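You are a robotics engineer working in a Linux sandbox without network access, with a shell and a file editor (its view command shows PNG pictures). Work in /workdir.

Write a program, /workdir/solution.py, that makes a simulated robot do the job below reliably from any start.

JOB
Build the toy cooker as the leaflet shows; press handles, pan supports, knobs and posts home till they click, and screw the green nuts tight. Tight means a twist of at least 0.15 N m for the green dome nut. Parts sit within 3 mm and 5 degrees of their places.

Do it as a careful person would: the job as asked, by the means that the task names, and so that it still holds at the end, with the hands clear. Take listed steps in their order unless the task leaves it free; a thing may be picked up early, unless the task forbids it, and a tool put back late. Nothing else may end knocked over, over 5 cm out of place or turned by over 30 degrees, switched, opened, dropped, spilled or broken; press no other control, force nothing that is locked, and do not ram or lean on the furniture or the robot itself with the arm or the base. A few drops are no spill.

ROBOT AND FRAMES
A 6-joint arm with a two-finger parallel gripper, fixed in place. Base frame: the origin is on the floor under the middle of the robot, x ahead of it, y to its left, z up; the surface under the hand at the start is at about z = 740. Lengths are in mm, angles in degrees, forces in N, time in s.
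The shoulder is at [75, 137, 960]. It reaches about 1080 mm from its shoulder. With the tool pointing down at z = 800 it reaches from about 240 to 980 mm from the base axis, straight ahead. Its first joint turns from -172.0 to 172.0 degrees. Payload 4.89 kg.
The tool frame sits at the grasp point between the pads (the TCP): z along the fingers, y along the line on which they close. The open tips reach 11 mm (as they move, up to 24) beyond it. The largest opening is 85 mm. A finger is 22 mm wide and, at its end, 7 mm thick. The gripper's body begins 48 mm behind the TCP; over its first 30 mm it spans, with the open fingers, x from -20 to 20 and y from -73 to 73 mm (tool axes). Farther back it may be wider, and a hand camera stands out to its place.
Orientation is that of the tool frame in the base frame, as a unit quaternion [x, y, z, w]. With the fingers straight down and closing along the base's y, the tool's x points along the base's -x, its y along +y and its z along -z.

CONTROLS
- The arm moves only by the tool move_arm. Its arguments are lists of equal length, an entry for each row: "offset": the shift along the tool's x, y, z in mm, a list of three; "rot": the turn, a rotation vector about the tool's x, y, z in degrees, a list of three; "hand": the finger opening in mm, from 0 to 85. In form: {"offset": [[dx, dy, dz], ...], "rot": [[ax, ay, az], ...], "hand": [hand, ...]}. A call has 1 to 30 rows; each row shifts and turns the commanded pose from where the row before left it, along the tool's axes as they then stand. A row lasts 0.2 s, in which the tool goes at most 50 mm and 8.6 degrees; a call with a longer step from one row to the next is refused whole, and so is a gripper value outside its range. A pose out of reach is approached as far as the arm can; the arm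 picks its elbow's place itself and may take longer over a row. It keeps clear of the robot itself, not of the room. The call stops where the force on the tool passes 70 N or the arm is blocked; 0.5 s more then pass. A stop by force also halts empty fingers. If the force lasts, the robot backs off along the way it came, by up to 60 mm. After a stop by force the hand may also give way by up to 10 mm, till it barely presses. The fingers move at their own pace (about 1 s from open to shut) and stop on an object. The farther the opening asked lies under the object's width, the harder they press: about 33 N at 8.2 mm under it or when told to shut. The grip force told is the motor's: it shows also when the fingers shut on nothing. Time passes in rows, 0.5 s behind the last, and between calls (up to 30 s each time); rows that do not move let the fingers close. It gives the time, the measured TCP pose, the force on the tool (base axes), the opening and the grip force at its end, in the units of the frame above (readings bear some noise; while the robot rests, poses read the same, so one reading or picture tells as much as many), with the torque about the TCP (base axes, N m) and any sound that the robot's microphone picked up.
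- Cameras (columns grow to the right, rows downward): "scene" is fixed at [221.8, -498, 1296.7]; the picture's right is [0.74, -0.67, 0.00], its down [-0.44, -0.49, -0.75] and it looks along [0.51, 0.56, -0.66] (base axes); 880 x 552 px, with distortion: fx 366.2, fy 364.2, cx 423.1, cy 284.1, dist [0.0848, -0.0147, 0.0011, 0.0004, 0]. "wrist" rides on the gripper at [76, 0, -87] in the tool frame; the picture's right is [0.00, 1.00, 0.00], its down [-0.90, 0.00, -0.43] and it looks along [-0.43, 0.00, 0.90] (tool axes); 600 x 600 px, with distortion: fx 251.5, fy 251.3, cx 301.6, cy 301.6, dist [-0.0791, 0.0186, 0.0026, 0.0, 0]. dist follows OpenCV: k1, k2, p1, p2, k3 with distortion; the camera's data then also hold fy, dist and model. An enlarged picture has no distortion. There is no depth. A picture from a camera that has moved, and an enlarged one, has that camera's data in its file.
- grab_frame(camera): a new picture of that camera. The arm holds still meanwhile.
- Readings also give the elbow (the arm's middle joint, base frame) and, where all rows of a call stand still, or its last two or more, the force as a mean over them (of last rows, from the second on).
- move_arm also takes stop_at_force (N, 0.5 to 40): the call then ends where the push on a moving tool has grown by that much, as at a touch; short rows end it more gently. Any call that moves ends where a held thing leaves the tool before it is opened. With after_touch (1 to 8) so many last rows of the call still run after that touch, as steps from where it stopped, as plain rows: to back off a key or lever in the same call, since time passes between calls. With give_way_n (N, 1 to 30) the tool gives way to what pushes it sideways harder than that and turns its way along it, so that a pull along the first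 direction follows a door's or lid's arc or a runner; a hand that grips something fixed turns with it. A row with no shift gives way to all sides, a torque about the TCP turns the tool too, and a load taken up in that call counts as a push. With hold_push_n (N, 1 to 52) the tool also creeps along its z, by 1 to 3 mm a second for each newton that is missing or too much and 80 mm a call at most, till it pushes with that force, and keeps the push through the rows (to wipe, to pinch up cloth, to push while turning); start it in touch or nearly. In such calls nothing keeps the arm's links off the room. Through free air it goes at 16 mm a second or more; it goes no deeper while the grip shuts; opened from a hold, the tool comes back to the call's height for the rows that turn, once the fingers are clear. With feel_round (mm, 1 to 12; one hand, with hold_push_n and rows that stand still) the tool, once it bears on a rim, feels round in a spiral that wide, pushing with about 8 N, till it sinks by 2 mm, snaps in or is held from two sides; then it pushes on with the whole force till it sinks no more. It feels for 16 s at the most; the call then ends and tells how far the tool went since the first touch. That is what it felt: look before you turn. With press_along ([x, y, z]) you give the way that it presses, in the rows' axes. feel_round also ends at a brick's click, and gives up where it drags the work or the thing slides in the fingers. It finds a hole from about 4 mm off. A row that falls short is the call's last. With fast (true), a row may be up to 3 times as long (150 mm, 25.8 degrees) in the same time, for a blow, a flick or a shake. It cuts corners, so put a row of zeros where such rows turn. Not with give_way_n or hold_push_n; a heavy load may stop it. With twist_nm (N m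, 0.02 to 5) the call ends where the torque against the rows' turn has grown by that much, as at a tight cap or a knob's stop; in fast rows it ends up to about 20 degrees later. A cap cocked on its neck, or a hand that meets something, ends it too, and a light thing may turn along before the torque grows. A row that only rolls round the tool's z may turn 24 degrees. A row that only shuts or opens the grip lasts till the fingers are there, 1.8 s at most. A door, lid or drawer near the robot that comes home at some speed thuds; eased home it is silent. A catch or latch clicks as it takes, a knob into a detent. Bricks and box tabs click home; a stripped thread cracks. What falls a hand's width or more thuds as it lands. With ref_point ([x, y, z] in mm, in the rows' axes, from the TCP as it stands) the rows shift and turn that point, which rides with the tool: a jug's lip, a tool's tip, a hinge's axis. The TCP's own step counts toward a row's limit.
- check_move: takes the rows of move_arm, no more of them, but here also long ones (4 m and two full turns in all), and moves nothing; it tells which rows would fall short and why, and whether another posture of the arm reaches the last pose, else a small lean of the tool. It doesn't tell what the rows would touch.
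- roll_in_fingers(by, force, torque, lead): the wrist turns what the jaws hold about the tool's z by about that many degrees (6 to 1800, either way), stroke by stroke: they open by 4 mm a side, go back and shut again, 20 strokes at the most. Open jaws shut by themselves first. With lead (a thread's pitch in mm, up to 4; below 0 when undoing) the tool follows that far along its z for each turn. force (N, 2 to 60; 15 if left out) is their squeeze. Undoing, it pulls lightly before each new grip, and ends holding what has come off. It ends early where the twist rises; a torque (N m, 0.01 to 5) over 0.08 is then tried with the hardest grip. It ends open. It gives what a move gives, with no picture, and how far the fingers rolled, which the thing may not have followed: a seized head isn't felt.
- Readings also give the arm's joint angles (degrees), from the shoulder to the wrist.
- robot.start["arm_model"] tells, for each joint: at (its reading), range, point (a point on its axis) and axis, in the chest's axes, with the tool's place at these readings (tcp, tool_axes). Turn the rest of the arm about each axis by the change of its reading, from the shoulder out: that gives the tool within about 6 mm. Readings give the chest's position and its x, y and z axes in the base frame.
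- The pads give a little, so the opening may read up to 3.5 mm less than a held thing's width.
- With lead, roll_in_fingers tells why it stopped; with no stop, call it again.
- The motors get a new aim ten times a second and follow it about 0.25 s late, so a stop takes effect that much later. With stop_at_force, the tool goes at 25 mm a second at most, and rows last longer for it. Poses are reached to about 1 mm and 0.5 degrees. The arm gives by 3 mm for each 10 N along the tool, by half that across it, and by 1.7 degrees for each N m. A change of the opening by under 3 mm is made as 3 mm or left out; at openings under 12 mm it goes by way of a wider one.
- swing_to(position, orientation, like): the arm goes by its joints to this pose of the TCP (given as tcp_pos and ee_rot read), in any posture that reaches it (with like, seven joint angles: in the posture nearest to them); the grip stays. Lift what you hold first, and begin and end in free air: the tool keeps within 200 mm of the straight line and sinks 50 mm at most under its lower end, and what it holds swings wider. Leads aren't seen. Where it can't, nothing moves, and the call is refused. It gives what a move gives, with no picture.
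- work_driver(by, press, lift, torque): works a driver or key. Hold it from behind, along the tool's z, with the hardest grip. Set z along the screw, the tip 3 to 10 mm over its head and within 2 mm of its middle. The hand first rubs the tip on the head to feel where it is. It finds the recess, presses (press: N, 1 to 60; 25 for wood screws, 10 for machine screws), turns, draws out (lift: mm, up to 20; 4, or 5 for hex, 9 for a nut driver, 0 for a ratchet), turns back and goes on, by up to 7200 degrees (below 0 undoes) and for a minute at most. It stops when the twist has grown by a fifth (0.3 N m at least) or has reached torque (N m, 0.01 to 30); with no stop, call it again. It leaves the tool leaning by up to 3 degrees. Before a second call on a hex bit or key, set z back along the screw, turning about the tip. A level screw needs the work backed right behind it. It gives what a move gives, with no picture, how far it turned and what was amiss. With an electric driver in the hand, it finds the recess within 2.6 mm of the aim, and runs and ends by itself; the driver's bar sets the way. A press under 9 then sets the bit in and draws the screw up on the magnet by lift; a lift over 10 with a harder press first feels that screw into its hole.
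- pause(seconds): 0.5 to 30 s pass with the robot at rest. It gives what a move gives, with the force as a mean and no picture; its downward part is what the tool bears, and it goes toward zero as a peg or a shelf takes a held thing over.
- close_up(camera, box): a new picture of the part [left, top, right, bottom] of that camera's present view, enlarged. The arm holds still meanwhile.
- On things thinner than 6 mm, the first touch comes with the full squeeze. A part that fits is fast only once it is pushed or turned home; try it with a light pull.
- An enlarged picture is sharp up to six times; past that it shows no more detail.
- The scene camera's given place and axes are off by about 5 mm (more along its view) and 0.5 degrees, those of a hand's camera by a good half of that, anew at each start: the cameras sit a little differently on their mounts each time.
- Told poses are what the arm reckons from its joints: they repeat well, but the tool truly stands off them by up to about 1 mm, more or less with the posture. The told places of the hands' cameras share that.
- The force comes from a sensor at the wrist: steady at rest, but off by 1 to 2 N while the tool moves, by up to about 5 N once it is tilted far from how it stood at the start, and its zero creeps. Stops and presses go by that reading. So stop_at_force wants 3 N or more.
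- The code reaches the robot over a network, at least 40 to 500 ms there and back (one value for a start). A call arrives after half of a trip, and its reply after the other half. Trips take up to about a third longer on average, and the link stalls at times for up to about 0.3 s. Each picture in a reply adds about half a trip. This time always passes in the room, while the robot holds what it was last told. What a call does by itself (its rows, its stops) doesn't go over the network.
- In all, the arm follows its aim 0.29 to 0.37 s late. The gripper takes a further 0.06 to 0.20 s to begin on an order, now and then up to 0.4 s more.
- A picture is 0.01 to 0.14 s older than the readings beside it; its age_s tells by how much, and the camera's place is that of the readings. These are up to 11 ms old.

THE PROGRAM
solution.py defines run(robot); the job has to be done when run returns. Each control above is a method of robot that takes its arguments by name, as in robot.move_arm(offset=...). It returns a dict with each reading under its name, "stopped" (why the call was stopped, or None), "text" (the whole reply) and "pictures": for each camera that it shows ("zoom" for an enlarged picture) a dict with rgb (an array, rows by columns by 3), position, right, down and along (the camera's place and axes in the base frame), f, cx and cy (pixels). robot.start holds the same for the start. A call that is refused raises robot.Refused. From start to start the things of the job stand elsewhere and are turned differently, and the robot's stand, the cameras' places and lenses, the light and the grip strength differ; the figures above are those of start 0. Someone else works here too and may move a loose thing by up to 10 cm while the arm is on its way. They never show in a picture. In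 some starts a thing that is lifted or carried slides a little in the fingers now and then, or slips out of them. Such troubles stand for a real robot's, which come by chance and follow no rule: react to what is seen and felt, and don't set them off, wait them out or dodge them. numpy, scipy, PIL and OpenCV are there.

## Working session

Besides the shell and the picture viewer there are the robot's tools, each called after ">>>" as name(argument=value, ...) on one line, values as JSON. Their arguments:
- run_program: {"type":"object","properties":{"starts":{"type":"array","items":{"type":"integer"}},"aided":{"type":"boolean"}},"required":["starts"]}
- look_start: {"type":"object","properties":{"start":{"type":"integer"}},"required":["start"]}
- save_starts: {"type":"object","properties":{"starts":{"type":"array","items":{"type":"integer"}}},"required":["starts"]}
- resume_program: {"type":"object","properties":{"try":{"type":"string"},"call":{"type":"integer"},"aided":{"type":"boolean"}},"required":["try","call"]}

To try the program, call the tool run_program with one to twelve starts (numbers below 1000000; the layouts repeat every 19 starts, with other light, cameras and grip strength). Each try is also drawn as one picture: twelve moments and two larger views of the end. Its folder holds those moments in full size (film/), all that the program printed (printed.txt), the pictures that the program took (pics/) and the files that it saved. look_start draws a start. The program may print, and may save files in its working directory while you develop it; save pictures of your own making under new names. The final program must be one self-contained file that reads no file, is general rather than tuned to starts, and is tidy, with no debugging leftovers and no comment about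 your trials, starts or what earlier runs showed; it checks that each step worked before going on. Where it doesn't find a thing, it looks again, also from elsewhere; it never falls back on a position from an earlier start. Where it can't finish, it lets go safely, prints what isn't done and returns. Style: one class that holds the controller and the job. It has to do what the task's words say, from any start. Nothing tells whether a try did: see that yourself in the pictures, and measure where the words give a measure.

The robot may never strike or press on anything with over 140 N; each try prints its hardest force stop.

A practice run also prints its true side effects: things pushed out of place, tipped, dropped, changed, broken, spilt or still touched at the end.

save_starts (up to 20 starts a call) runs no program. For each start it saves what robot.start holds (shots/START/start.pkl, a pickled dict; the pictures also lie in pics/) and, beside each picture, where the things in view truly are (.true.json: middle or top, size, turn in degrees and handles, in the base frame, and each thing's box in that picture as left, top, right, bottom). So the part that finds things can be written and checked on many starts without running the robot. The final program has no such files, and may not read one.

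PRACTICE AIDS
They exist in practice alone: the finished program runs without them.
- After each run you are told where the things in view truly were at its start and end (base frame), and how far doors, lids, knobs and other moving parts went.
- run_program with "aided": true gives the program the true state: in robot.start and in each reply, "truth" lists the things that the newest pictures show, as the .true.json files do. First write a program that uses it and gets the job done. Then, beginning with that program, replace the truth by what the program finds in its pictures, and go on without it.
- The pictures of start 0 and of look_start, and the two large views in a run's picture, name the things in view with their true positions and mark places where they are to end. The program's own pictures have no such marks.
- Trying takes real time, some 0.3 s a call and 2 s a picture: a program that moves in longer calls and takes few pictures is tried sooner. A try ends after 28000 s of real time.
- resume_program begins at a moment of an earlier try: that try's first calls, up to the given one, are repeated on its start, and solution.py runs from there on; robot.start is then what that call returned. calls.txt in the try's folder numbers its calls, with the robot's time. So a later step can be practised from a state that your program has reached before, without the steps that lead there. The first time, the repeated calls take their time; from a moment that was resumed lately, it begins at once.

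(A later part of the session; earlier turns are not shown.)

```bash
cd /workdir; for s in 26 29; do sed -n '/===== 14 nut/,$p' runs/018_start$s/log.txt | grep -v -E "shows|locate|above" | head -34 | cut -c1-210; echo; done
```

```text
[549 1148] ===== 14 nut
[552 1158] look nut [-0.62  0.26  0.    0.    0.    0.94] share 0.89
[556 1167] grip nut lean 0 skew 0 off [-0.83  0.   -0.3 ] width 25.2 force 23.3 [-0.2, 0.4, -0.1]
[560 1175] load nut (array([-0.3,  0.2,  0.1,  0.1, -0. ,  0. ]), 0.59, 35, 159) (array([-4. ,  0.1,  6.9,  0. , -0. ,  0. ]), 0.68, 70, 172)
[561 1175] body [-0.19  1.23  0.05  0.    0.   -0.09] share 0.76
[569 1188] down off [-0.1  -0.28  0.96  0.15  0.17 -0.07] F [-0.3, 0.3, 0.2] M [-0.05, -0.06, 0.0] w 25.2 clicks 8 stopped in row 7: the force on
[570 1190] pressed off [-0.03 -0.47  0.97  0.06  0.1  -0.07] F [-0.2, 0.6, 2.3] M [-0.05, 0.0, 0.0] w 25.2 clicks 8 
[575 1263] rolled {'stopped': 'it turns too hard, or the strokes slip, at about 0.06 N m', 'tcp_pos': [567.9, -302.3, 932.1], 'grip_width': 12.8} [':', '345.0', 'strokes:', '8', 'sto']
[576 1266] SETBACK the nut is not screwed home
[590 1289] seek nut [(0.5, [568.0, -303.0, 899.0])]
[598 1307] examine nut [(0.05, -316, 1.0), (0.04, -475, 1.0)]
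[601 1317] look nut [ 1.57 -1.33  0.    0.    0.    0.04] share 1.00
[605 1326] grip nut lean 0 skew 0 off [-0.72  0.    0.  ] width 25.2 force 24.9 [-0.6, 0.1, 0.3]
[609 1333] load nut (array([0.3, 0.2, 0.2, 0.2, 0.1, 0. ]), 0.62, 43, 163) (array([-2.7,  0.1,  5.7,  0.1,  0. ,  0.1]), 0.68, 81, 171)
[610 1333] body [0.81 1.43 0.12 0.   0.   0.01] share 0.77
[612 1338] down off [ 0.25 -0.17  1.94 -0.11  0.18 -0.21] F [-0.7, 0.0, 0.6] M [-0.01, -0.13, 0.01] w 25.2 clicks 8 stopped in row 7: the force on
[613 1340] pressed off [ 0.41 -0.28  1.95 -0.09  0.02 -0.21] F [-1.1, 0.7, 4.9] M [0.0, -0.11, 0.01] w 25.2 clicks 8 
[617 1411] rolled {'stopped': None, 'tcp_pos': [567.7, -301.9, 928.3], 'grip_width': 38.9} [':', '1050.0', 'strokes:', '7']
[622 1486] rolled {'stopped': None, 'tcp_pos': [567.7, -301.9, 928.2], 'grip_width': 38.9} [':', '1050.0', 'strokes:', '7']
[624 1518] rolled {'stopped': 'the twist at the wrist rose to the torque asked for', 'tcp_pos': [568.1, -302.2, 929.7], 'grip_width': 38.3} [':', '151.0', 'strokes:', '4', 'sto']
[626 1520] sits nut [ 1.23 -1.26  1.37] share 1.00 182 182
[626 1520] ===== 15 nut
[626 1520] SETBACK the nut is not in sight
[640 1544] seek nut []
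[640 1544] SETBACK the nut is not in sight
[654 1573] seek nut []
[654 1573] SETBACK the nut is not in sight
[668 1600] seek nut []
[668 1600] SETBACK the nut is not in sight
[682 1627] seek nut []
[682 1627] SETBACK the nut is not in sight
[696 1655] seek nut []
[696 1655] SETBACK the nut is not in sight
[710 1683] seek nut []

[426 1093] ===== 14 nut
[429 1105] look nut [ 0.17 -1.61  0.    0.    0.   -0.12] share 1.00
[433 1115] grip nut lean 0 skew 0 off [-0.81  0.    0.14] width 25.2 force 26.0 [-0.4, -0.8, -0.2]
[437 1126] load nut (array([-0.4,  0.2, -0.9,  0.1,  0.3, -0.1]), 0.73, 87, 161) (array([-0.1,  0.2, -1.2,  0.1, -2. ,  0.1]), 0.77, 96, 162)
[438 1126] body [-0.37  0.42 -0.02  0.    0.    0.05] share 0.95
[441 1134] down off [ 0.49 -0.04  5.79  0.13 -0.27  0.04] F [0.1, -0.2, -0.7] M [0.08, -0.01, 0.01] w 25.2 clicks 8 stopped in row 4: the force on
[442 1136] pressed off [ 0.54 -0.19  5.79 -0.03 -0.24  0.04] F [-1.0, -0.4, 3.2] M [0.07, -0.03, 0.0] w 25.2 clicks 8 
[447 1212] rolled {'stopped': None, 'tcp_pos': [815.7, 13.9, 928.6], 'grip_width': 38.5} [':', '1050.0', 'strokes:', '7']
[449 1285] rolled {'stopped': None, 'tcp_pos': [815.6, 14.1, 928.3], 'grip_width': 38.5} [':', '1050.0', 'strokes:', '7']
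[451 1320] rolled {'stopped': 'the twist at the wrist rose to the torque asked for', 'tcp_pos': [815.4, 14.2, 930.0], 'grip_width': 38.5} [':', '177.0', 'strokes:', '4', 'sto']
[453 1323] sits nut [0.42 0.16 0.77] share 0.95 177 185
[453 1323] ===== 15 nut
[456 1335] look nut [ 1.02 -1.3   0.    0.    0.   -0.54] share 0.98
[460 1345] grip nut lean -12 skew 0 off [-0.04 -0.   -0.64] width 25.2 force 28.8 [-0.5, -0.4, -0.7]
[464 1353] load nut (array([-0.4,  0.1,  1. ,  0.1, -0.6,  0. ]), 0.74, 106, 160) (array([-0.8,  0.1,  1.4,  0. , -0.1,  0. ]), 0.77, 117, 161)
[466 1359] laid -0.797571227940125 stopped in row 10: the force on the tool changed by as much as was asked; the commanded pose now lies on the row's line, as far along as the tool got [-0.6, -0.5, 0.1]
[470 1366] look nut [ 0.56  0.98  0.    0.   -0.    1.37] share 0.99
[474 1377] grip nut lean 0 skew 0 off [ 0.16 -0.   -0.07] width 25.2 force 25.5 [-0.6, -1.1, -0.3]
[478 1386] load nut (array([-0.2, -2.4,  0.4,  0. , -0. ,  0. ]), 0.18, -38, 190) (array([-3.4,  0.2, -0.6, -0. ,  2.1,  0. ]), 0.68, 70, 168)
[479 1386] body [ 0.03 -0.77  0.03  0.    0.    0.02] share 1.00
[484 1399] down off [ 0.18 -0.95  2.7  -0.04 -0.08  0.05] F [-0.6, -0.3, -0.6] M [0.06, -0.05, 0.01] w 25.2 clicks 8 stopped in row 6: the force on
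[485 1401] pressed off [ 0.44 -0.97  2.71 -0.11 -0.17 -0.06] F [-0.8, -0.3, 4.5] M [0.08, -0.05, 0.01] w 25.2 clicks 8 
[489 1430] rolled {'stopped': 'the grip shut on nothing', 'tcp_pos': [778.8, -247.4, 928.8], 'grip_width': 5.7} [':', '160.0', 'strokes:', '2', 'sto']
[490 1433] SETBACK the nut is not screwed home
[504 1463] seek nut [(0.75, [922.0, -28.0, 753.0]), (0.67, [938.0, -46.0, 753.0]), (0.5, [779.0, -247.0, 900.0]), (0.48, [914.0, -52.0, 753.0])]
[519 1528] examine nut [(0.76, 548, -0.23), (0.57, 205, 0.92), (0.52, 93, 0.97), (0.69, 283, 0.91), (0.69, 299, 0.93), (0.7, 305, 0.93), (0.61, 231, 0.33), (0.67, 355, 0.15)]
[519 1528] found nut [929.37 -31.51 757.47] rest 1 tilt 21.0 z 5.1 share 0.72 None False
[521 1534] look nut [ 0.07 -0.53 -0.03 -0.59  0.   -1.55] share 0.86
[525 1546] grip nut lean 0 skew 0 off [ 0.44  0.   -1.28] width 24.7 force 31.6 [0.4, -1.5, -0.2]
[531 1571] load nut (array([ 0.6,  0.2, -0.7,  0. ,  1.5, -0.1]), 0.99, 195, 195) (array([ 0.8,  0.2, -0.9,  0. ,  2.1, -0.1]), 0.99, 195, 195)
[533 1577] laid 0.6120344693657671 stopped in row 11: the force on the tool changed by as much as was asked; the commanded pose now lies on the row's line, as far along as the tool got [0.0, -1.1, 0.3]
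[537 1586] look nut [-1.23 -0.52  0.   -0.    0.    0.21] share 0.96
[541 1596] grip nut lean 45 skew 0.0 off [0.33 0.   0.08] width 25.2 force 26.2 [0.1, 0.5, 1.3]
[546 1614] load nut (array([-0.7,  0.2,  0.5, -0. , -0.6,  0. ]), 0.64, 92, 150) (array([-2.2,  0.2,  0.7, -0.1, -2.2, -0. ]), 0.72, 103, 149)
```

```bash
cd /workdir; ls; ls src w; wc -l src/*
```

```text
__pycache__
pics
runs
shots
solution.py
src
start0
w
src:
10_head.py
20_shapes.py
30_arm.py
40_vision.py
50_survey.py
60_plan.py
70_hands.py
80_job.py
dev_drop.py
dev_nut.py
dev_run.py
dev_run1.py
dev_run2.py
dev_soft.py
dev_survey.py
dev_tail.py

w:
_res.py
a.png
b.png
bench.py
body1.py
body2.pkl
body2.py
body3.py
build.sh
c.png
cal1.pkl
cal1.py
col.py
ed.py
ex.py
h.py
hand.py
lay.py
layouts.pkl
leaf0.png
leaf1.png
mont.py
p1.py
parts2.py
pick.py
rec.py
rep.py
resume.py
sc0.png
sc1.png
shape.py
src_v1
t_far.py
t_far2.py
t_far3.py
t_load.py
t_old.py
t_old2.py
t_plan.py
t_route.py
t_sp.py
t_sp2.py
t_spot.py
t_survey.py
t_tint.py
   65 src/10_head.py
  247 src/20_shapes.py
  319 src/30_arm.py
  276 src/40_vision.py
  337 src/50_survey.py
  109 src/60_plan.py
  268 src/70_hands.py
   76 src/80_job.py
   34 src/dev_drop.py
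   16 src/dev_nut.py
    4 src/dev_run.py
    6 src/dev_run1.py
   30 src/dev_run2.py
    6 src/dev_soft.py
   27 src/dev_survey.py
   49 src/dev_tail.py
 1869 total
```

```bash
cd /workdir; cat src/10_head.py src/20_shapes.py
```

```text
"""Builds the toy cooker from its parts, as the leaflet shows.

Lengths are in mm and angles in degrees. A pose is a 4 x 4 matrix. A shape is a list of convex
solids, each given by its corners; the same shapes serve to find things in the hand camera's
pictures and to keep the hand clear of them.
"""
import contextlib
import itertools
from types import SimpleNamespace

import cv2
import numpy as np
from scipy import ndimage
from scipy.optimize import least_squares
from scipy.spatial.transform import Rotation


def pose(x=0.0, y=0.0, z=0.0, yaw=0.0, pitch=0.0, roll=0.0):
    T = np.eye(4)
    T[:3, :3] = Rotation.from_euler("ZYX", [yaw, pitch, roll], degrees=True).as_matrix()
    T[:3, 3] = x, y, z
    return T


def twist(v):
    """The pose for a shift and a rotation vector."""
    T = np.eye(4)
    T[:3, :3] = cv2.Rodrigues(np.radians(np.asarray(v[3:], float)))[0]
    T[:3, 3] = v[:3]
    return T


def untwist(T):
    return np.r_[T[:3, 3], Rotation.from_matrix(T[:3, :3]).as_rotvec(degrees=True)]


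def inverse(T):
    S = np.eye(4)
    S[:3, :3] = T[:3, :3].T
    S[:3, 3] = -T[:3, 3] @ T[:3, :3]
    return S


def carry(T, points):
    return np.asarray(points, float) @ T[:3, :3].T + T[:3, 3]


def shifted(T, shift):
    S = T.copy()
    S[:3, 3] += shift
    return S


def yaw_of(T):
    return np.degrees(np.arctan2(T[1, 0], T[0, 0]))


def apart(A, B):
    """Distance and angle between two poses."""
    v = untwist(inverse(A) @ B)
    return np.linalg.norm(v[:3]), np.linalg.norm(v[3:])


UP = np.array([0.0, 0.0, 1.0])
DOWN = pose(pitch=180)


# ---------------------------------------------------------------------------------------- shapes

def box(x0, x1, y0, y1, z0, z1):
    return np.array(list(itertools.product((x0, x1), (y0, y1), (z0, z1))), float)


def slab(length, width, z0, z1, x=0.0, y=0.0):
    return box(x - length / 2, x + length / 2, y - width / 2, y + width / 2, z0, z1)


def lathe(profile, x=0.0, y=0.0, sides=36):
    a = np.arange(sides) * 2 * np.pi / sides
    return np.concatenate([np.c_[x + r * np.cos(a), y + r * np.sin(a), np.full(sides, z)]
                           for r, z in profile])


def rounded(length, width, radius, z):
    ring = lathe([(radius, z)], sides=32) @ pose(yaw=5.6)[:3, :3]
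    return ring + np.sign(ring) * [length / 2 - radius, width / 2 - radius, 0]


def tube(path, radius):
    ball = lathe([(radius * np.cos(a), radius * np.sin(a)) for a in np.linspace(-1.4, 1.4, 9)],
                 sides=16)
    return [np.r_[ball + a, ball + b] for a, b in zip(path, path[1:])]


def solids(paint, *corner_sets, mark=0):
    """A mark is a flat patch, such as a dot or the mouth of a hole, that faces up (1) or down (-1)."""
    return [SimpleNamespace(corners=c, paint=paint, mark=mark) for c in corner_sets]


def bore(radius, z, mark):
    return solids("hole", lathe([(radius, z)]), mark=mark)


def through(radius, height, x=0.0):
    return (solids("any", lathe([(radius, height)], x), mark=1)
            + solids("any", lathe([(radius, 0)], x), mark=-1))


def spout_shape():
    quarter = np.linspace(0, np.pi / 2, 4)
    path = np.array([(0, 0, 29)]
                    + [(0, -13.3 * (1 - np.cos(a)), 40.5 + 13.3 * np.sin(a)) for a in quarter]
                    + [(0, -26.3 - 8 * np.sin(a), 45.8 + 8 * np.cos(a)) for a in quarter])
    return (solids("wood", slab(11.9, 11.9, -15, 0))
            + solids("steel", lathe([(10.2, 0), (10.2, 4), (8.8, 6)]),
                     lathe([(8.8, 0), (8.8, 28), (7.8, 29)]),
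                     lathe([(4.9, 37.3), (4.9, 46)], y=-34.3), *tube(path, 5)))


PEGS = solids("wood", *[lathe([(4, 0), (4, 8.6), (2.7, 10)], x, y, 16)
                        for x, y in ((-128, 25), (-42, 25), (33, -62), (108, -62))],
              *[lathe(profile, x, 12, 20) for x in (33, 108)
                for profile in ([(7, 0), (7, 8), (5.5, 9.5)], [(4, 9), (4, 17.2), (2.7, 18.5)])])


def body_shape():
    dots = [lathe([(0.87 + 0.28 * i, 0)], x + 19.8 * np.cos(a), -62 + 19.8 * np.sin(a), sides=12)
            for x in (33, 108) for i, a in enumerate(np.radians(222 - 44 * np.arange(7)))]
    holes = [slab(82.8, 55.9, 0, 0, -85, -35), slab(12.6, 12.6, 0, 0, -85, 25),
             slab(16.6, 12.6, 0, 0, -132, 78), slab(16.6, 12.6, 0, 0, 132, 78)]
    return (solids("white", slab(300, 190, -18, 0), mark=1) + solids("hole", *holes, mark=1)
            + solids("red", *dots, mark=1) + PEGS)


def finger_tip(opening):
    """How far the finger tips reach beyond the TCP."""
    return 11.0 + 0.935 * (np.sqrt(57.15 ** 2 - (opening / 2 - 4.9) ** 2) - 43.04)


def hand_shape(opening):
    """Fingers, links and palm, which the hand camera sees, then the housings behind them."""
    tip, half = finger_tip(opening), opening / 2
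    pad = np.r_[box(-11, 11, half, half + 7, tip, tip),
                box(-11, 11, half, half + 13, tip - 20, tip - 38)]
    links = np.r_[box(-14, 14, half + 4, half + 22, tip - 38, tip - 38),
                  box(-20, 20, half + 2, half + 32, tip - 54, tip - 62),
                  box(-20, 20, 10, 45 + 0.65 * half, -75, -75)]
    return solids("dark", pad, pad * [1, -1, 1], links, links * [1, -1, 1],
                  box(-20, 20, -40, 40, -48, -78), lathe([(40, -78), (40, -200)], sides=12),
                  box(-62, 62, -20, 20, -85, -135),
                  carry(pose(76, 0, -87, pitch=-25.5), box(-18, 18, -20, 20, -32, 0)))


def grip(width, floor, yaw, lean=0.0, at=0.0, ahead=0.0, cost=0.0, skew=0.0):
    """A way to hold a thing that lies on a level face. The tool leans about the line on which the
    fingers close, with the pads' lowest corner at the height floor, at a place along the thing's
    x and so far ahead of it. If the fingers come askew (approach), they swing the thing into line
    (pose) as they close."""
    side = np.sign(lean)
    T = (pose(ahead + side * 11 * (1 - abs(lean) / 45), 0, floor, pitch=180 + lean)
         @ pose(11 * side, 0, -finger_tip(width - 2)))
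    span = (width + 22 * abs(np.sin(np.radians(skew)))) / np.cos(np.radians(skew))
    return SimpleNamespace(pose=pose(at, yaw=yaw) @ T, approach=pose(at, yaw=yaw + skew) @ T,
                           width=width, ajar=min(max(span + 14, 24), 85), lean=lean, skew=skew,
                           cost=cost)


LEANS = (0, -12, 12, -21, 21, -28, 28, -34, 34, -42, 42)
ANY_YAW = range(0, 360, 15)


def grips(width, floor, yaws=(0, 180), leans=LEANS, at=0.0, ahead=0.0, cost=0.0, skews=(0,)):
    return [grip(width, floor, yaw, lean, at, ahead, cost + abs(lean) / 2 + abs(skew) / 3, skew)
            for lean in leans for yaw in yaws for skew in skews]


def tipping(width, reach, yaws=(0,), floor=2.0):
    """Grips for turning a thing over by a right angle. The fingers point, up to reach, toward the
    side that is to go down, and lean the other way when it is down."""
    found = []
    for side, lean, cost in ((1, 45, 0), (1, 52, 1), (-1, 45, 1), (-1, 36, 2), (1, 58, 3)):
        ahead = 22 * np.cos(np.radians(lean)) - reach - 11 * (1 - lean / 45)
        found += [grip(width, floor, yaw + 90 * (side + 1), side * lean, 0, side * ahead, cost)
                  for yaw in yaws]
    return found


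def lying(T, holds=(), tips=()):
    """A way in which a thing rests, with the grips for it. If it has to be turned over before it
    can go to its seat, tips are the grips for that."""
    return SimpleNamespace(pose=T, holds=holds, tips=tips)


def round_rests(radius, height=None):
    """Upright, on its side and, if it has a flat top at that height, upside down."""
    width = 2 * radius
    rests = [lying(np.eye(4), grips(width, 3, ANY_YAW)),
             lying(pose(z=radius, pitch=-90), grips(width, radius - 8, at=-6, skews=(0, -15, 15)),
                   tipping(width, -2, floor=max(radius - 15, 2)))]
    if height:
        rests.append(lying(pose(z=height, roll=180), rests[0].holds,
                           tipping(width, radius - 2, ANY_YAW)))
    return rests


def kind(shape, paint, turn, rests=(lying(np.eye(4)),), entry=0.0, clicks=False, count=1, flip=0.0):
    """turn: the smallest turn that leaves it looking the same (0 if round); entry: how far over
    its seat it first meets it; flip: its height, if it is the same upside down."""
    corners = np.concatenate([s.corners for s in shape])
    twins = [pose(yaw=yaw) for yaw in range(0, 360, turn or 2)]
    twins += [T @ pose(z=flip, roll=180) for T in twins if flip]
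    return SimpleNamespace(shape=shape, paint=paint, turn=turn, rests=rests, entry=entry,
                           clicks=clicks, count=count, twins=np.array(twins), corners=corners,
                           middle=(corners.min(0) + corners.max(0)) / 2, span=np.ptp(corners, axis=0).max(),
                           radius=np.linalg.norm(corners, axis=1).max() + 10)


HANDLE = lathe([(11.9, 0), (11.9, 15), (11.1, 17.2), (9, 18)])
DOME = [(12.9, 0)] + [(12.9 * np.cos(a), 12 + 13.5 * np.sin(a)) for a in np.linspace(0, 1.5, 7)]
SPOUT_GRIPS = (tipping(18.6, -5) + grips(18.6, 2, at=-16, cost=8, skews=(0, -15, 15))
               + grips(20, 2, at=-6, cost=9, skews=(-28, 28, -42, 42)))
SUPPORT_GRIPS = (grips(30, 3, range(45, 360, 90), (0,)) + grips(57.6, 2.5, range(0, 360, 90), cost=6)
                 + grips(21.4, 7, range(45, 360, 90), (-34, 34, -40, 40), cost=12))
RAIL_GRIPS = (grips(34, 2, ahead=-20)
              + [g for x in (-115, -70, 70, 115) for g in grips(34, 2, at=x, cost=abs(x) / 10)])
KINDS = {
    "body": kind(body_shape(), "white", 360, [lying(pose(z=60))]),
    "leaflet": kind(solids("white", carry(pose(pitch=-64), box(0, 297, -210, 210, 0, 0)), mark=1),
                    "white", 360),
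    "block": kind(solids("wood", slab(270, 90, 0, 20))
                  + solids("hole", slab(13.8, 13.8, 20, 20, 90, -25), mark=1), "wood", 360),
    "rail": kind(solids("blue", slab(300, 34, 0, 10)) + through(3.6, 10, -132) + through(3.6, 10, 132),
                 "blue", 180, [lying(np.eye(4), RAIL_GRIPS)], entry=19, flip=10),
    "ring": kind(solids("red", lathe([(28, 0), (28, 9.2), (27.2, 10)])) + through(7.6, 10),
                 "red", 0, round_rests(28), entry=18.5, count=2, flip=10),
    "sink": kind(solids("steel", np.r_[rounded(84.6, 57.8, 8.5, 32), rounded(84.6, 57.8, 8.5, 30),
                                       rounded(74.5, 52, 8, 0)]) + bore(7.2, 5, 1), "steel", 180,
                 [lying(np.eye(4), grips(57.8, 22, skews=(0, -15, 15)))], entry=18),
    "support": kind(solids("dark", lathe([(10.7, 0), (10.7, 11.5)]), slab(57.6, 5.6, 1, 12.8),
                           slab(5.6, 57.6, 1, 12.8)), "dark", 90, [lying(np.eye(4), SUPPORT_GRIPS)],
                    entry=8.5, clicks=True, count=2),
    "spout": kind(spout_shape(), "steel", 360,
                  [lying(pose(z=10.8, pitch=-4.2, roll=6 * side) @ pose(roll=90 * (side - 1))
                         @ pose(pitch=-90), SPOUT_GRIPS) for side in (1, -1)], entry=15),
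    "knob": kind(solids("yellow", lathe([(15, 0), (15, 15.5), (12.7, 18)])) + bore(4.3, 0, -1),
                 "yellow", 0, round_rests(14.8, 18), entry=10, clicks=True, count=2),
    "red handle": kind(solids("red", HANDLE) + bore(4.3, 0, -1), "red", 0, round_rests(12, 18),
                       entry=10, clicks=True),
    "blue handle": kind(solids("blue", HANDLE) + bore(4.3, 0, -1), "blue", 0, round_rests(12, 18),
                        entry=10, clicks=True),
    "nut": kind(solids("green", lathe(DOME)) + bore(3.3, 0, -1), "green", 0, round_rests(13),
                entry=9, count=2),
    "post": kind(solids("wood", slab(22, 6.6, 0, 90, y=-6.6), slab(22, 6.6, 0, 90, y=6.6),
                        slab(12, 8, 0, 90), slab(16, 12, -15, 0))
                 + solids("stud", lathe([(3, 90), (3, 108), (2, 109)])), "wood", 180,
                 [lying(np.eye(4), grips(20, 56))]
                 + [lying(pose(z=21 - width / 2, pitch=-90) @ pose(yaw=yaw),
                          tipping(width, -40) + grips(width, 3, at=-45, cost=8, skews=(0, -15, 15)))
                    for width, yaw in ((20, 0), (22, 90))], entry=15, clicks=True, count=2),
    "panel": kind(solids("wood", slab(250, 5, 0, 88)), "wood", 180,
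                  [lying(np.eye(4), grips(5, 60, ahead=-20)), lying(pose(0, 44, 2.5, roll=90))],
                  entry=90, flip=88),
}

# The leaflet's steps: each part and its seat, from the middle of the body's top (x to the
# cooker's right, y to its back).
STEPS = (("sink", pose(-85, -35, -18)), ("spout", pose(-85, 25)),
         ("red handle", pose(-128, 25)), ("blue handle", pose(-42, 25)),
         ("ring", pose(33, 12)), ("ring", pose(108, 12)),
         ("support", pose(33, 12, 10)), ("support", pose(108, 12, 10)),
         ("knob", pose(33, -62)), ("knob", pose(108, -62)),
         ("post", pose(-132, 78)), ("post", pose(132, 78)),
         ("panel", pose(0, 78)), ("rail", pose(0, 78, 90)),
         ("nut", pose(-132, 78, 100)), ("nut", pose(132, 78, 100)))
FIXTURES = ("body", "leaflet", "block")
LOOSE = ("rail", "ring", "sink", "support", "spout", "knob", "red handle", "blue handle", "nut")
RACKED = (("post", pose(-90, -25, 20, yaw=90)), ("post", pose(0, -25, 20, yaw=90)),
          ("panel", pose(0, 25, 4)))
NUDGES = ((0, 0), (0, 0), (-1.2, 0), (1.2, 0), (0, -1.1), (0, 1.1), (-2.3, 0), (2.3, 0))

# What a thing fills beyond the shape by which it is seen.
BULK = {
    "body": solids("white", slab(300, 190, -60, 0)) + PEGS,
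    "leaflet": solids("white", np.r_[KINDS["leaflet"].corners, box(150, 150, -210, 210, 0, 0)]),
    "sink": solids("steel", slab(74, 52, 0, 5), *[slab(5, 58, 0, 32, x=x) for x in (-39.5, 39.5)],
                   *[slab(84, 4, 0, 32, y=y) for y in (-27, 27)]),
}


def bulk(name):
    return BULK.get(name) or [s for s in KINDS[name].shape if not s.mark]


# Colours are taken against the table's, as log red/green, log blue/green and log brightness.
# For each paint: which pixels bear it, and the changes of colour on entering it at an edge.
PAINTS = {
    "table": (lambda r, b, v: (abs(r) < 0.09) & (b < 0.09) & (b > -0.16), [(0, 0, 0)]),
    "white": (lambda r, b, v: (r + b > 0.17) & (abs(r - b) < 0.2) & (v > -0.15), [(0.8, 0.8, 1.2)]),
    "steel": (lambda r, b, v: (r + b > 0.14) & (abs(r - b) < 0.25) & (v > -0.6),
              [(3, 3, 0), (-1, 2, 0)]),
    "stud": (lambda r, b, v: (r + b > 0.14) & (abs(r - b) < 0.25), [(3, 3, 0), (-1, 2, 0)]),
    "dark": (lambda r, b, v: (r + b > 0.12) & (abs(r - b) < 0.3) & (v < -0.3),
             [(0.7, 0.7, -1.2), (-1.2, 0, -0.2)]),
    "hole": (lambda r, b, v: v < -1.5, [(0, 0, -2.5)]),
    "any": (lambda r, b, v: np.isfinite(v), [(0, 0, -1)]),
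    "wood": (lambda r, b, v: (r > 0.16) & (r < 0.55) & (b < -0.05) & (b > -0.6), [(2, -1.5, 0)]),
    "red": (lambda r, b, v: r > 0.6, [(1.2, 0, 0)]),
    "blue": (lambda r, b, v: (b > 0.3) & (r < -0.15), [(-0.9, 1.1, 0)]),
    "yellow": (lambda r, b, v: (b < -0.6) & (r > 0.08), [(0.4, -0.9, 0)]),
    "green": (lambda r, b, v: (r < -0.2) & (b < -0.17), [(-1.3, -1.3, 0)]),
}
CHANGES = np.array([(changes[0], changes[-1]) for _, changes in PAINTS.values()])
```

```bash
cd /workdir; cat src/30_arm.py
```

```text
class Setback(Exception):
    """A step did not work as meant; it may work when tried again."""


class CookerBuilder:
    """The controller and the job."""

    def __init__(self, robot):
        self.robot = robot
        self.now = robot.start
        self.aim = self.tool()
        self.opening = 85.0
        self.held = None
        self.clicks = 0
        self.things = []
        self.lost = None
        self.tours = 0
        self.surveyed = False
        self.unsure = False
        self.table = None
        self.table_z = 740.0
        self.table_colour = np.zeros(3, np.float32)
        self.lens = robot.start["pictures"]["wrist"]
        self.mounts = [inverse(self.aim) @ self.told_camera(self.lens)]
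        self.mount = self.mounts[0]
        self.mount_error = np.eye(4)
        self.clouds = {}
        self.read_arm_model(robot.start["arm_model"])

    # ------------------------------------------------------------------------------- kinematics

    def read_arm_model(self, model):
        point, axis = np.array(model["point"]), np.array(model["axis"])
        side = axis[1]
        flat = point - np.outer(point @ side, side)
        self.shoulder = np.array(self.now["chest position"]) + point[0]
        self.side_offset = (point[5] - point[0]) @ side
        self.upper_arm, self.forearm = (np.linalg.norm(flat[b] - flat[a]) for a, b in ((1, 3), (3, 4)))
        self.wrist_length = abs((point[6] - point[4]) @ axis[5])
        self.hand_length = (np.array(model["tcp"]) - point[5]) @ axis[6]
        self.joint_range = np.array(model["range"])[[0, 1, 3, 4, 5, 6]] + [4, -4]
        self.joint_range[2, 0] = 12
        self.joint_range[4] = 25, 155

    def joints_for(self, T, slack=0.0):
        """The six joint angles for a tool pose, or None if it is out of reach."""
        x, z = T[:3, 0], T[:3, 2]
        w = T[:3, 3] - self.hand_length * z - self.shoulder
        if np.hypot(w[0], w[1]) < self.side_offset + 60:
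            return None
        base = np.arctan2(w[1], w[0]) - np.arcsin(self.side_offset / np.hypot(w[0], w[1]))
        out = np.array([np.cos(base), np.sin(base), 0])
        side = np.array([-out[1], out[0], 0])
        lean = np.arctan2(z @ out, -z[2])
        back = -np.cos(lean) * out - np.sin(lean) * UP
        c = w + self.wrist_length * back
        r, h, a, b = c @ out, c[2], self.upper_arm, self.forearm
        bend = (r * r + h * h - a * a - b * b) / (2 * a * b)
        if abs(bend) > 1 + slack / 100:
            return None
        bend = np.clip(bend, -1, 1)
        elbow = np.arccos(bend)
        lift = np.arctan2(r, h) - np.arctan2(b * np.sin(elbow), a + b * bend)
        q = np.degrees([base, lift, elbow, lift + elbow + lean, np.arccos(np.clip(z @ side, -1, 1)),
                        np.arctan2(-T[:3, 1] @ back, x @ back)])
        low, high = self.joint_range.T
        return q if np.all((q >= low - slack) & (q <= high + slack)) else None

    def frames_at(self, q):
        """The poses of the elbow, the first wrist joint and the tool."""
        elbow = pose(*self.shoulder, yaw=q[0], pitch=q[1]) @ pose(z=self.upper_arm, pitch=q[2])
        wrist = elbow @ pose(z=self.forearm, pitch=-q[3])
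        tool = (wrist @ pose(self.wrist_length, self.side_offset, roll=90 - q[4]) @ DOWN
                @ pose(z=self.hand_length, yaw=q[5]))
        return elbow, wrist, tool

    # -------------------------------------------------------------------------------- clearance

    FACES = np.r_[lathe([(1, 0)], sides=12), [UP, -UP], lathe([(0.9, 0.436)], sides=4)]

    @staticmethod
    def cloud(shape, spacing=9.0):
        """Points spread over the solids of a shape."""
        points = []
        for solid in shape:
            c = solid.corners
            c = c[np.random.default_rng(0).permutation(len(c))[:24]]
            a, b = np.triu_indices(len(c), 1)
            t = np.linspace(0, 1, int(np.ptp(c, axis=0).max() / spacing) + 2)[:, None, None]
            p = (c[a] * t + c[b] * (1 - t)).reshape(-1, 3)
            points += [c, p[np.unique(np.floor(p / spacing), axis=0, return_index=True)[1]]]
        return np.concatenate(points)

    def hand_cloud(self, opening):
        key = round(opening)
        if key not in self.clouds:
            hand = hand_shape(key)
            self.clouds[key] = np.r_[self.cloud(hand[:2], 5), self.cloud(hand[2:], 14)]
        return self.clouds[key]

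    def part_cloud(self, name):
        if name not in self.clouds:
            self.clouds[name] = self.cloud(KINDS[name].shape)
        return self.clouds[name]

    def others(self, *but):
        return [thing for thing in self.things if not any(thing is other for other in but)]

    def faces(self, name):
        """For each solid of a thing, how far it reaches in each of the directions FACES."""
        if ("faces", name) not in self.clouds:
            self.clouds["faces", name] = np.array([(s.corners @ self.FACES.T).max(0) for s in bulk(name)])
        return self.clouds["faces", name]

    def gap(self, points, thing, close=False):
        """Each point's distance from a thing, up to 70. In close work, room over its top counts
        for more, since heights are known best."""
        gaps, faces = np.full(len(points), 70.0), self.faces(thing.name)
        heights = carry(inverse(thing.pose), points) @ self.FACES.T
        near = (heights - faces.max(0)).max(1) < 70
        beyond = heights[near, None] - faces
        if close:
            beyond[..., 12] = self.headroom(beyond[..., 12])
        gaps[near] = np.minimum(beyond.max(2).min(1), 70)
        return gaps

    @staticmethod
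    def headroom(height):
        return np.where(height > 0, 12 * height, height)

    def distance(self, points, ignore=(), close=False):
        """Each point's distance from the nearest thing or wall, up to 70."""
        nearest = np.full(len(points), 70.0)
        if self.table is not None:
            local = carry(inverse(self.table.pose), points)
            nearest = np.minimum(nearest, self.table.half[0] - local[:, 0])
            nearest = np.minimum(nearest, self.table.half[1] + 70 - abs(local[:, 1]))
        low, high = points.min(0), points.max(0)
        for thing in self.others(*ignore):
            away = np.linalg.norm(thing.pose[:3, 3] - np.clip(thing.pose[:3, 3], low, high))
            if away < KINDS[thing.name].radius + 70:
                nearest = np.minimum(nearest, self.gap(points, thing, close))
        return nearest

    def clearance(self, T, opening, ignore=(), load=False, close=False):
        """The room round the arm and hand (and its load) at a pose; -inf if out of reach."""
        q = self.joints_for(T)
        if q is None:
            return -np.inf
        hand = carry(T, self.hand_cloud(opening))
        behind = (hand - T[:3, 3]) @ T[:3, 2] < -30
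        tips, housings = hand[~behind], hand[behind]
        if load and self.held:
            tips = np.r_[tips, carry(T @ self.held.pose, self.part_cloud(self.held.name))]
        elbow, wrist, _ = self.frames_at(q)
        links = np.r_[carry(T, np.linspace([0, 0, -200], [0, 0, -self.hand_length - 25], 3)),
                      carry(wrist, np.linspace([0, -25, 0], [0, self.side_offset, 0], 5)),
                      carry(wrist, np.linspace([-25, self.side_offset, 0], [70, self.side_offset, 0], 4)),
                      carry(elbow, np.linspace([0, 7, 90], [0, 7, self.forearm], 9))]
        arm = min(self.distance(links).min(), links[:, 2].min() - self.table_z)
        return min(self.distance(tips, ignore, close).min(), self.distance(housings, ignore).min(),
                   self.headroom(tips[:, 2].min() - self.table_z), housings[:, 2].min() - self.table_z,
                   arm - 44 if arm < 70 else 70)

    # ----------------------------------------------------------------------------------- motion

    def tool(self):
        """The tool's pose as last read."""
        T = pose(*self.now["tcp_pos"])
        T[:3, :3] = Rotation.from_quat(self.now["ee_rot"]).as_matrix()
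        return T

    def call(self, control, **arguments):
        """Uses a control, listens for clicks and notes when the load is lost."""
        self.now = getattr(self.robot, control)(**arguments)
        self.clicks += "snap" in self.now["text"]
        held = self.held
        if held and ("left the tool" in self.now["text"] or not self.grips(held.hold)):
            self.held, self.aim = None, self.tool()
            self.lost = self.thing(held.name, self.aim @ held.pose)
            raise Setback(f"the {held.name} slipped out of the fingers")
        return self.now

    def grips(self, hold):
        return self.now["grip_width"] > max(hold.width - 7.5, 1.5)

    def send(self, path, still=2, **options):
        """Goes through the poses of a path, a row each. With options that feel for something, it
        tells whether that stopped it."""
        path = list(path) or [self.aim]
        path += path[-1:] * still
        for first in range(0, len(path), 30):
            batch = path[first:first + 30]
            rows = np.array([untwist(inverse(a) @ b) for a, b in zip([self.aim] + batch, batch)])
            rows = np.round(rows, 5) + 0.0
            self.call("move_arm", offset=rows[:, :3].tolist(), rot=rows[:, 3:].tolist(),
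                      hand=[float(self.opening)] * len(rows), **options)
            self.aim = batch[-1]
            if self.now["stopped"] or "hold_push_n" in options or "give_way_n" in options:
                self.aim = self.tool()
            if self.now["stopped"] and not options:
                raise Setback("the arm was stopped")
            if self.now["stopped"]:
                return True
        return False

    @staticmethod
    def line(A, B, step=40.0):
        v = untwist(inverse(A) @ B)
        n = int(max(np.linalg.norm(v[:3]) / step, np.linalg.norm(v[3:]) / 7.5)) + 1
        return [A @ twist(v * (i + 1) / n) for i in range(n)]

    def move(self, T, step=40.0, **options):
        return self.send(self.line(self.aim, T, step), **options)

    def arc(self, A, B, step):
        """The path on which the joints turn evenly."""
        qa, qb = self.joints_for(A, slack=12), self.joints_for(B, slack=12)
        if qa is None or qb is None:
            raise Setback("a pose is out of reach")
        for n in itertools.count(len(self.line(A, B, step))):
            path = [self.frames_at(qa + (qb - qa) * (i + 1) / n)[2] for i in range(n)]
            gaps = np.array([apart(a, b) for a, b in zip([A] + path, path)])
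            if gaps[:, 0].max() <= step + 4 and gaps[:, 1].max() <= 8:
                return path

    def raised(self, T, z, pull=0.0):
        """T at the height z, drawn toward the shoulder by pull or as the reach demands."""
        inward = (self.shoulder - T[:3, 3]) * [1, 1, 0]
        for more in range(0, 240, 15):
            S = shifted(T, (z - T[2, 3]) * UP + (pull + more) * inward / np.linalg.norm(inward))
            if self.joints_for(S) is not None:
                break
        return S

    def route(self, A, B, step):
        """A path from A to B over what is in the way. A load is carried low, so that it would not
        fall far; the empty hand goes high."""
        def room(T):
            return self.clearance(T, self.opening, load=True)

        ends = min(room(A), room(B))
        far = np.linalg.norm((A - B)[:2, 3]) > 70
        wanted = 24.0 if far else np.clip(ends - 2, 4, 24)
        lowest = self.table_z + (190 if far and not self.held else 42)
        points = self.hand_cloud(self.opening)
        if self.held:
            points = np.r_[points, carry(self.held.pose, self.part_cloud(self.held.name))]
        across, best, best_room = [A] + self.arc(A, B, step), None, -np.inf
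        for pull in (0, 50, 120):
            heights = []
            for T in across:
                floor = max(min(A[2, 3], B[2, 3]), lowest - (points @ T[2, :3]).min())
                rooms = {}
                for z in floor + np.arange(0, 320, 12):
                    rooms[z] = room(self.raised(T, z, pull))
                    if rooms[z] >= wanted:
                        break
                heights.append(max(rooms, key=rooms.get))
            heights[0], heights[-1] = max(heights[0], A[2, 3]), max(heights[-1], B[2, 3])
            rows = np.arange(len(across))
            slope = 0.9 * step * np.maximum(abs(rows - rows[:, None]) - (3 if far else 1), 0)
            stops = [self.raised(T, z, pull) for T, z in zip(across, (heights - slope).max(1))]
            path = [T for a, b in zip([A] + stops, stops + [B]) if max(apart(a, b)) > 0.01
                    for T in self.line(a, b, 48)]
            least = min(map(room, path), default=ends)
            if least > best_room:
                best, best_room = path, least
            if least >= min(ends - 3, wanted - 8):
                break
        if best_room < min(ends - 3, 4):
            raise Setback("no free way for the arm")
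        return best

    def descend(self, path):
        """Goes down a path slowly, so as to stop at a touch."""
        if self.send(path, still=3, stop_at_force=10):
            self.move(shifted(self.aim, 15 * UP))
            raise Setback("something is in the way")

    def lower(self, T):
        self.descend(self.line(self.aim, T))

    def travel(self, T):
        """Goes to a pose in free air."""
        if apart(self.aim, self.tool())[0] > 2:
            self.aim = self.tool()
        path = self.route(self.aim, T, 30.0 if self.held else 40.0)
        steps = np.diff([S[:3, 3] for S in [self.aim] + path], axis=0)
        steep = -steps[:, 2] > np.linalg.norm(steps[:, :2], axis=1) + 2
        level = len(path) - np.argmin(np.r_[steep[::-1], False])
        if level:
            self.send(path[:level], still=3 * (level == len(path)))
        if level < len(path):
            self.descend(path[level:])

    def trim(self, T, within=0.5, lever=30.0):
        """Corrects the aim till the tool, and what lies a lever's length from it, reads as being
        where the pose T has it."""
        for _ in range(7):
            miss = untwist(shifted(self.tool(), -T[:3, 3]) @ inverse(shifted(T, -T[:3, 3])))
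            swing = lever * np.radians(abs(miss[5]))
            if np.linalg.norm(miss[:3] * [1, 1, 0.3]) + swing / 2 < within and max(abs(miss[3:])) < within:
                break
            error = untwist(inverse(self.tool()) @ T)
            self.move(self.aim @ twist(error * (1.0 if np.linalg.norm(error[:3]) > 1.5 else 0.6)))

    def set_fingers(self, opening):
        self.opening = float(np.clip(opening, 0, 85))
        self.send([], still=3)
        for _ in range(4):
            before = self.now["grip_width"]
            if abs(before - self.opening) < 1.5:
                break
            self.send([], still=1)
            if abs(self.now["grip_width"] - before) < 0.3:
                break
```

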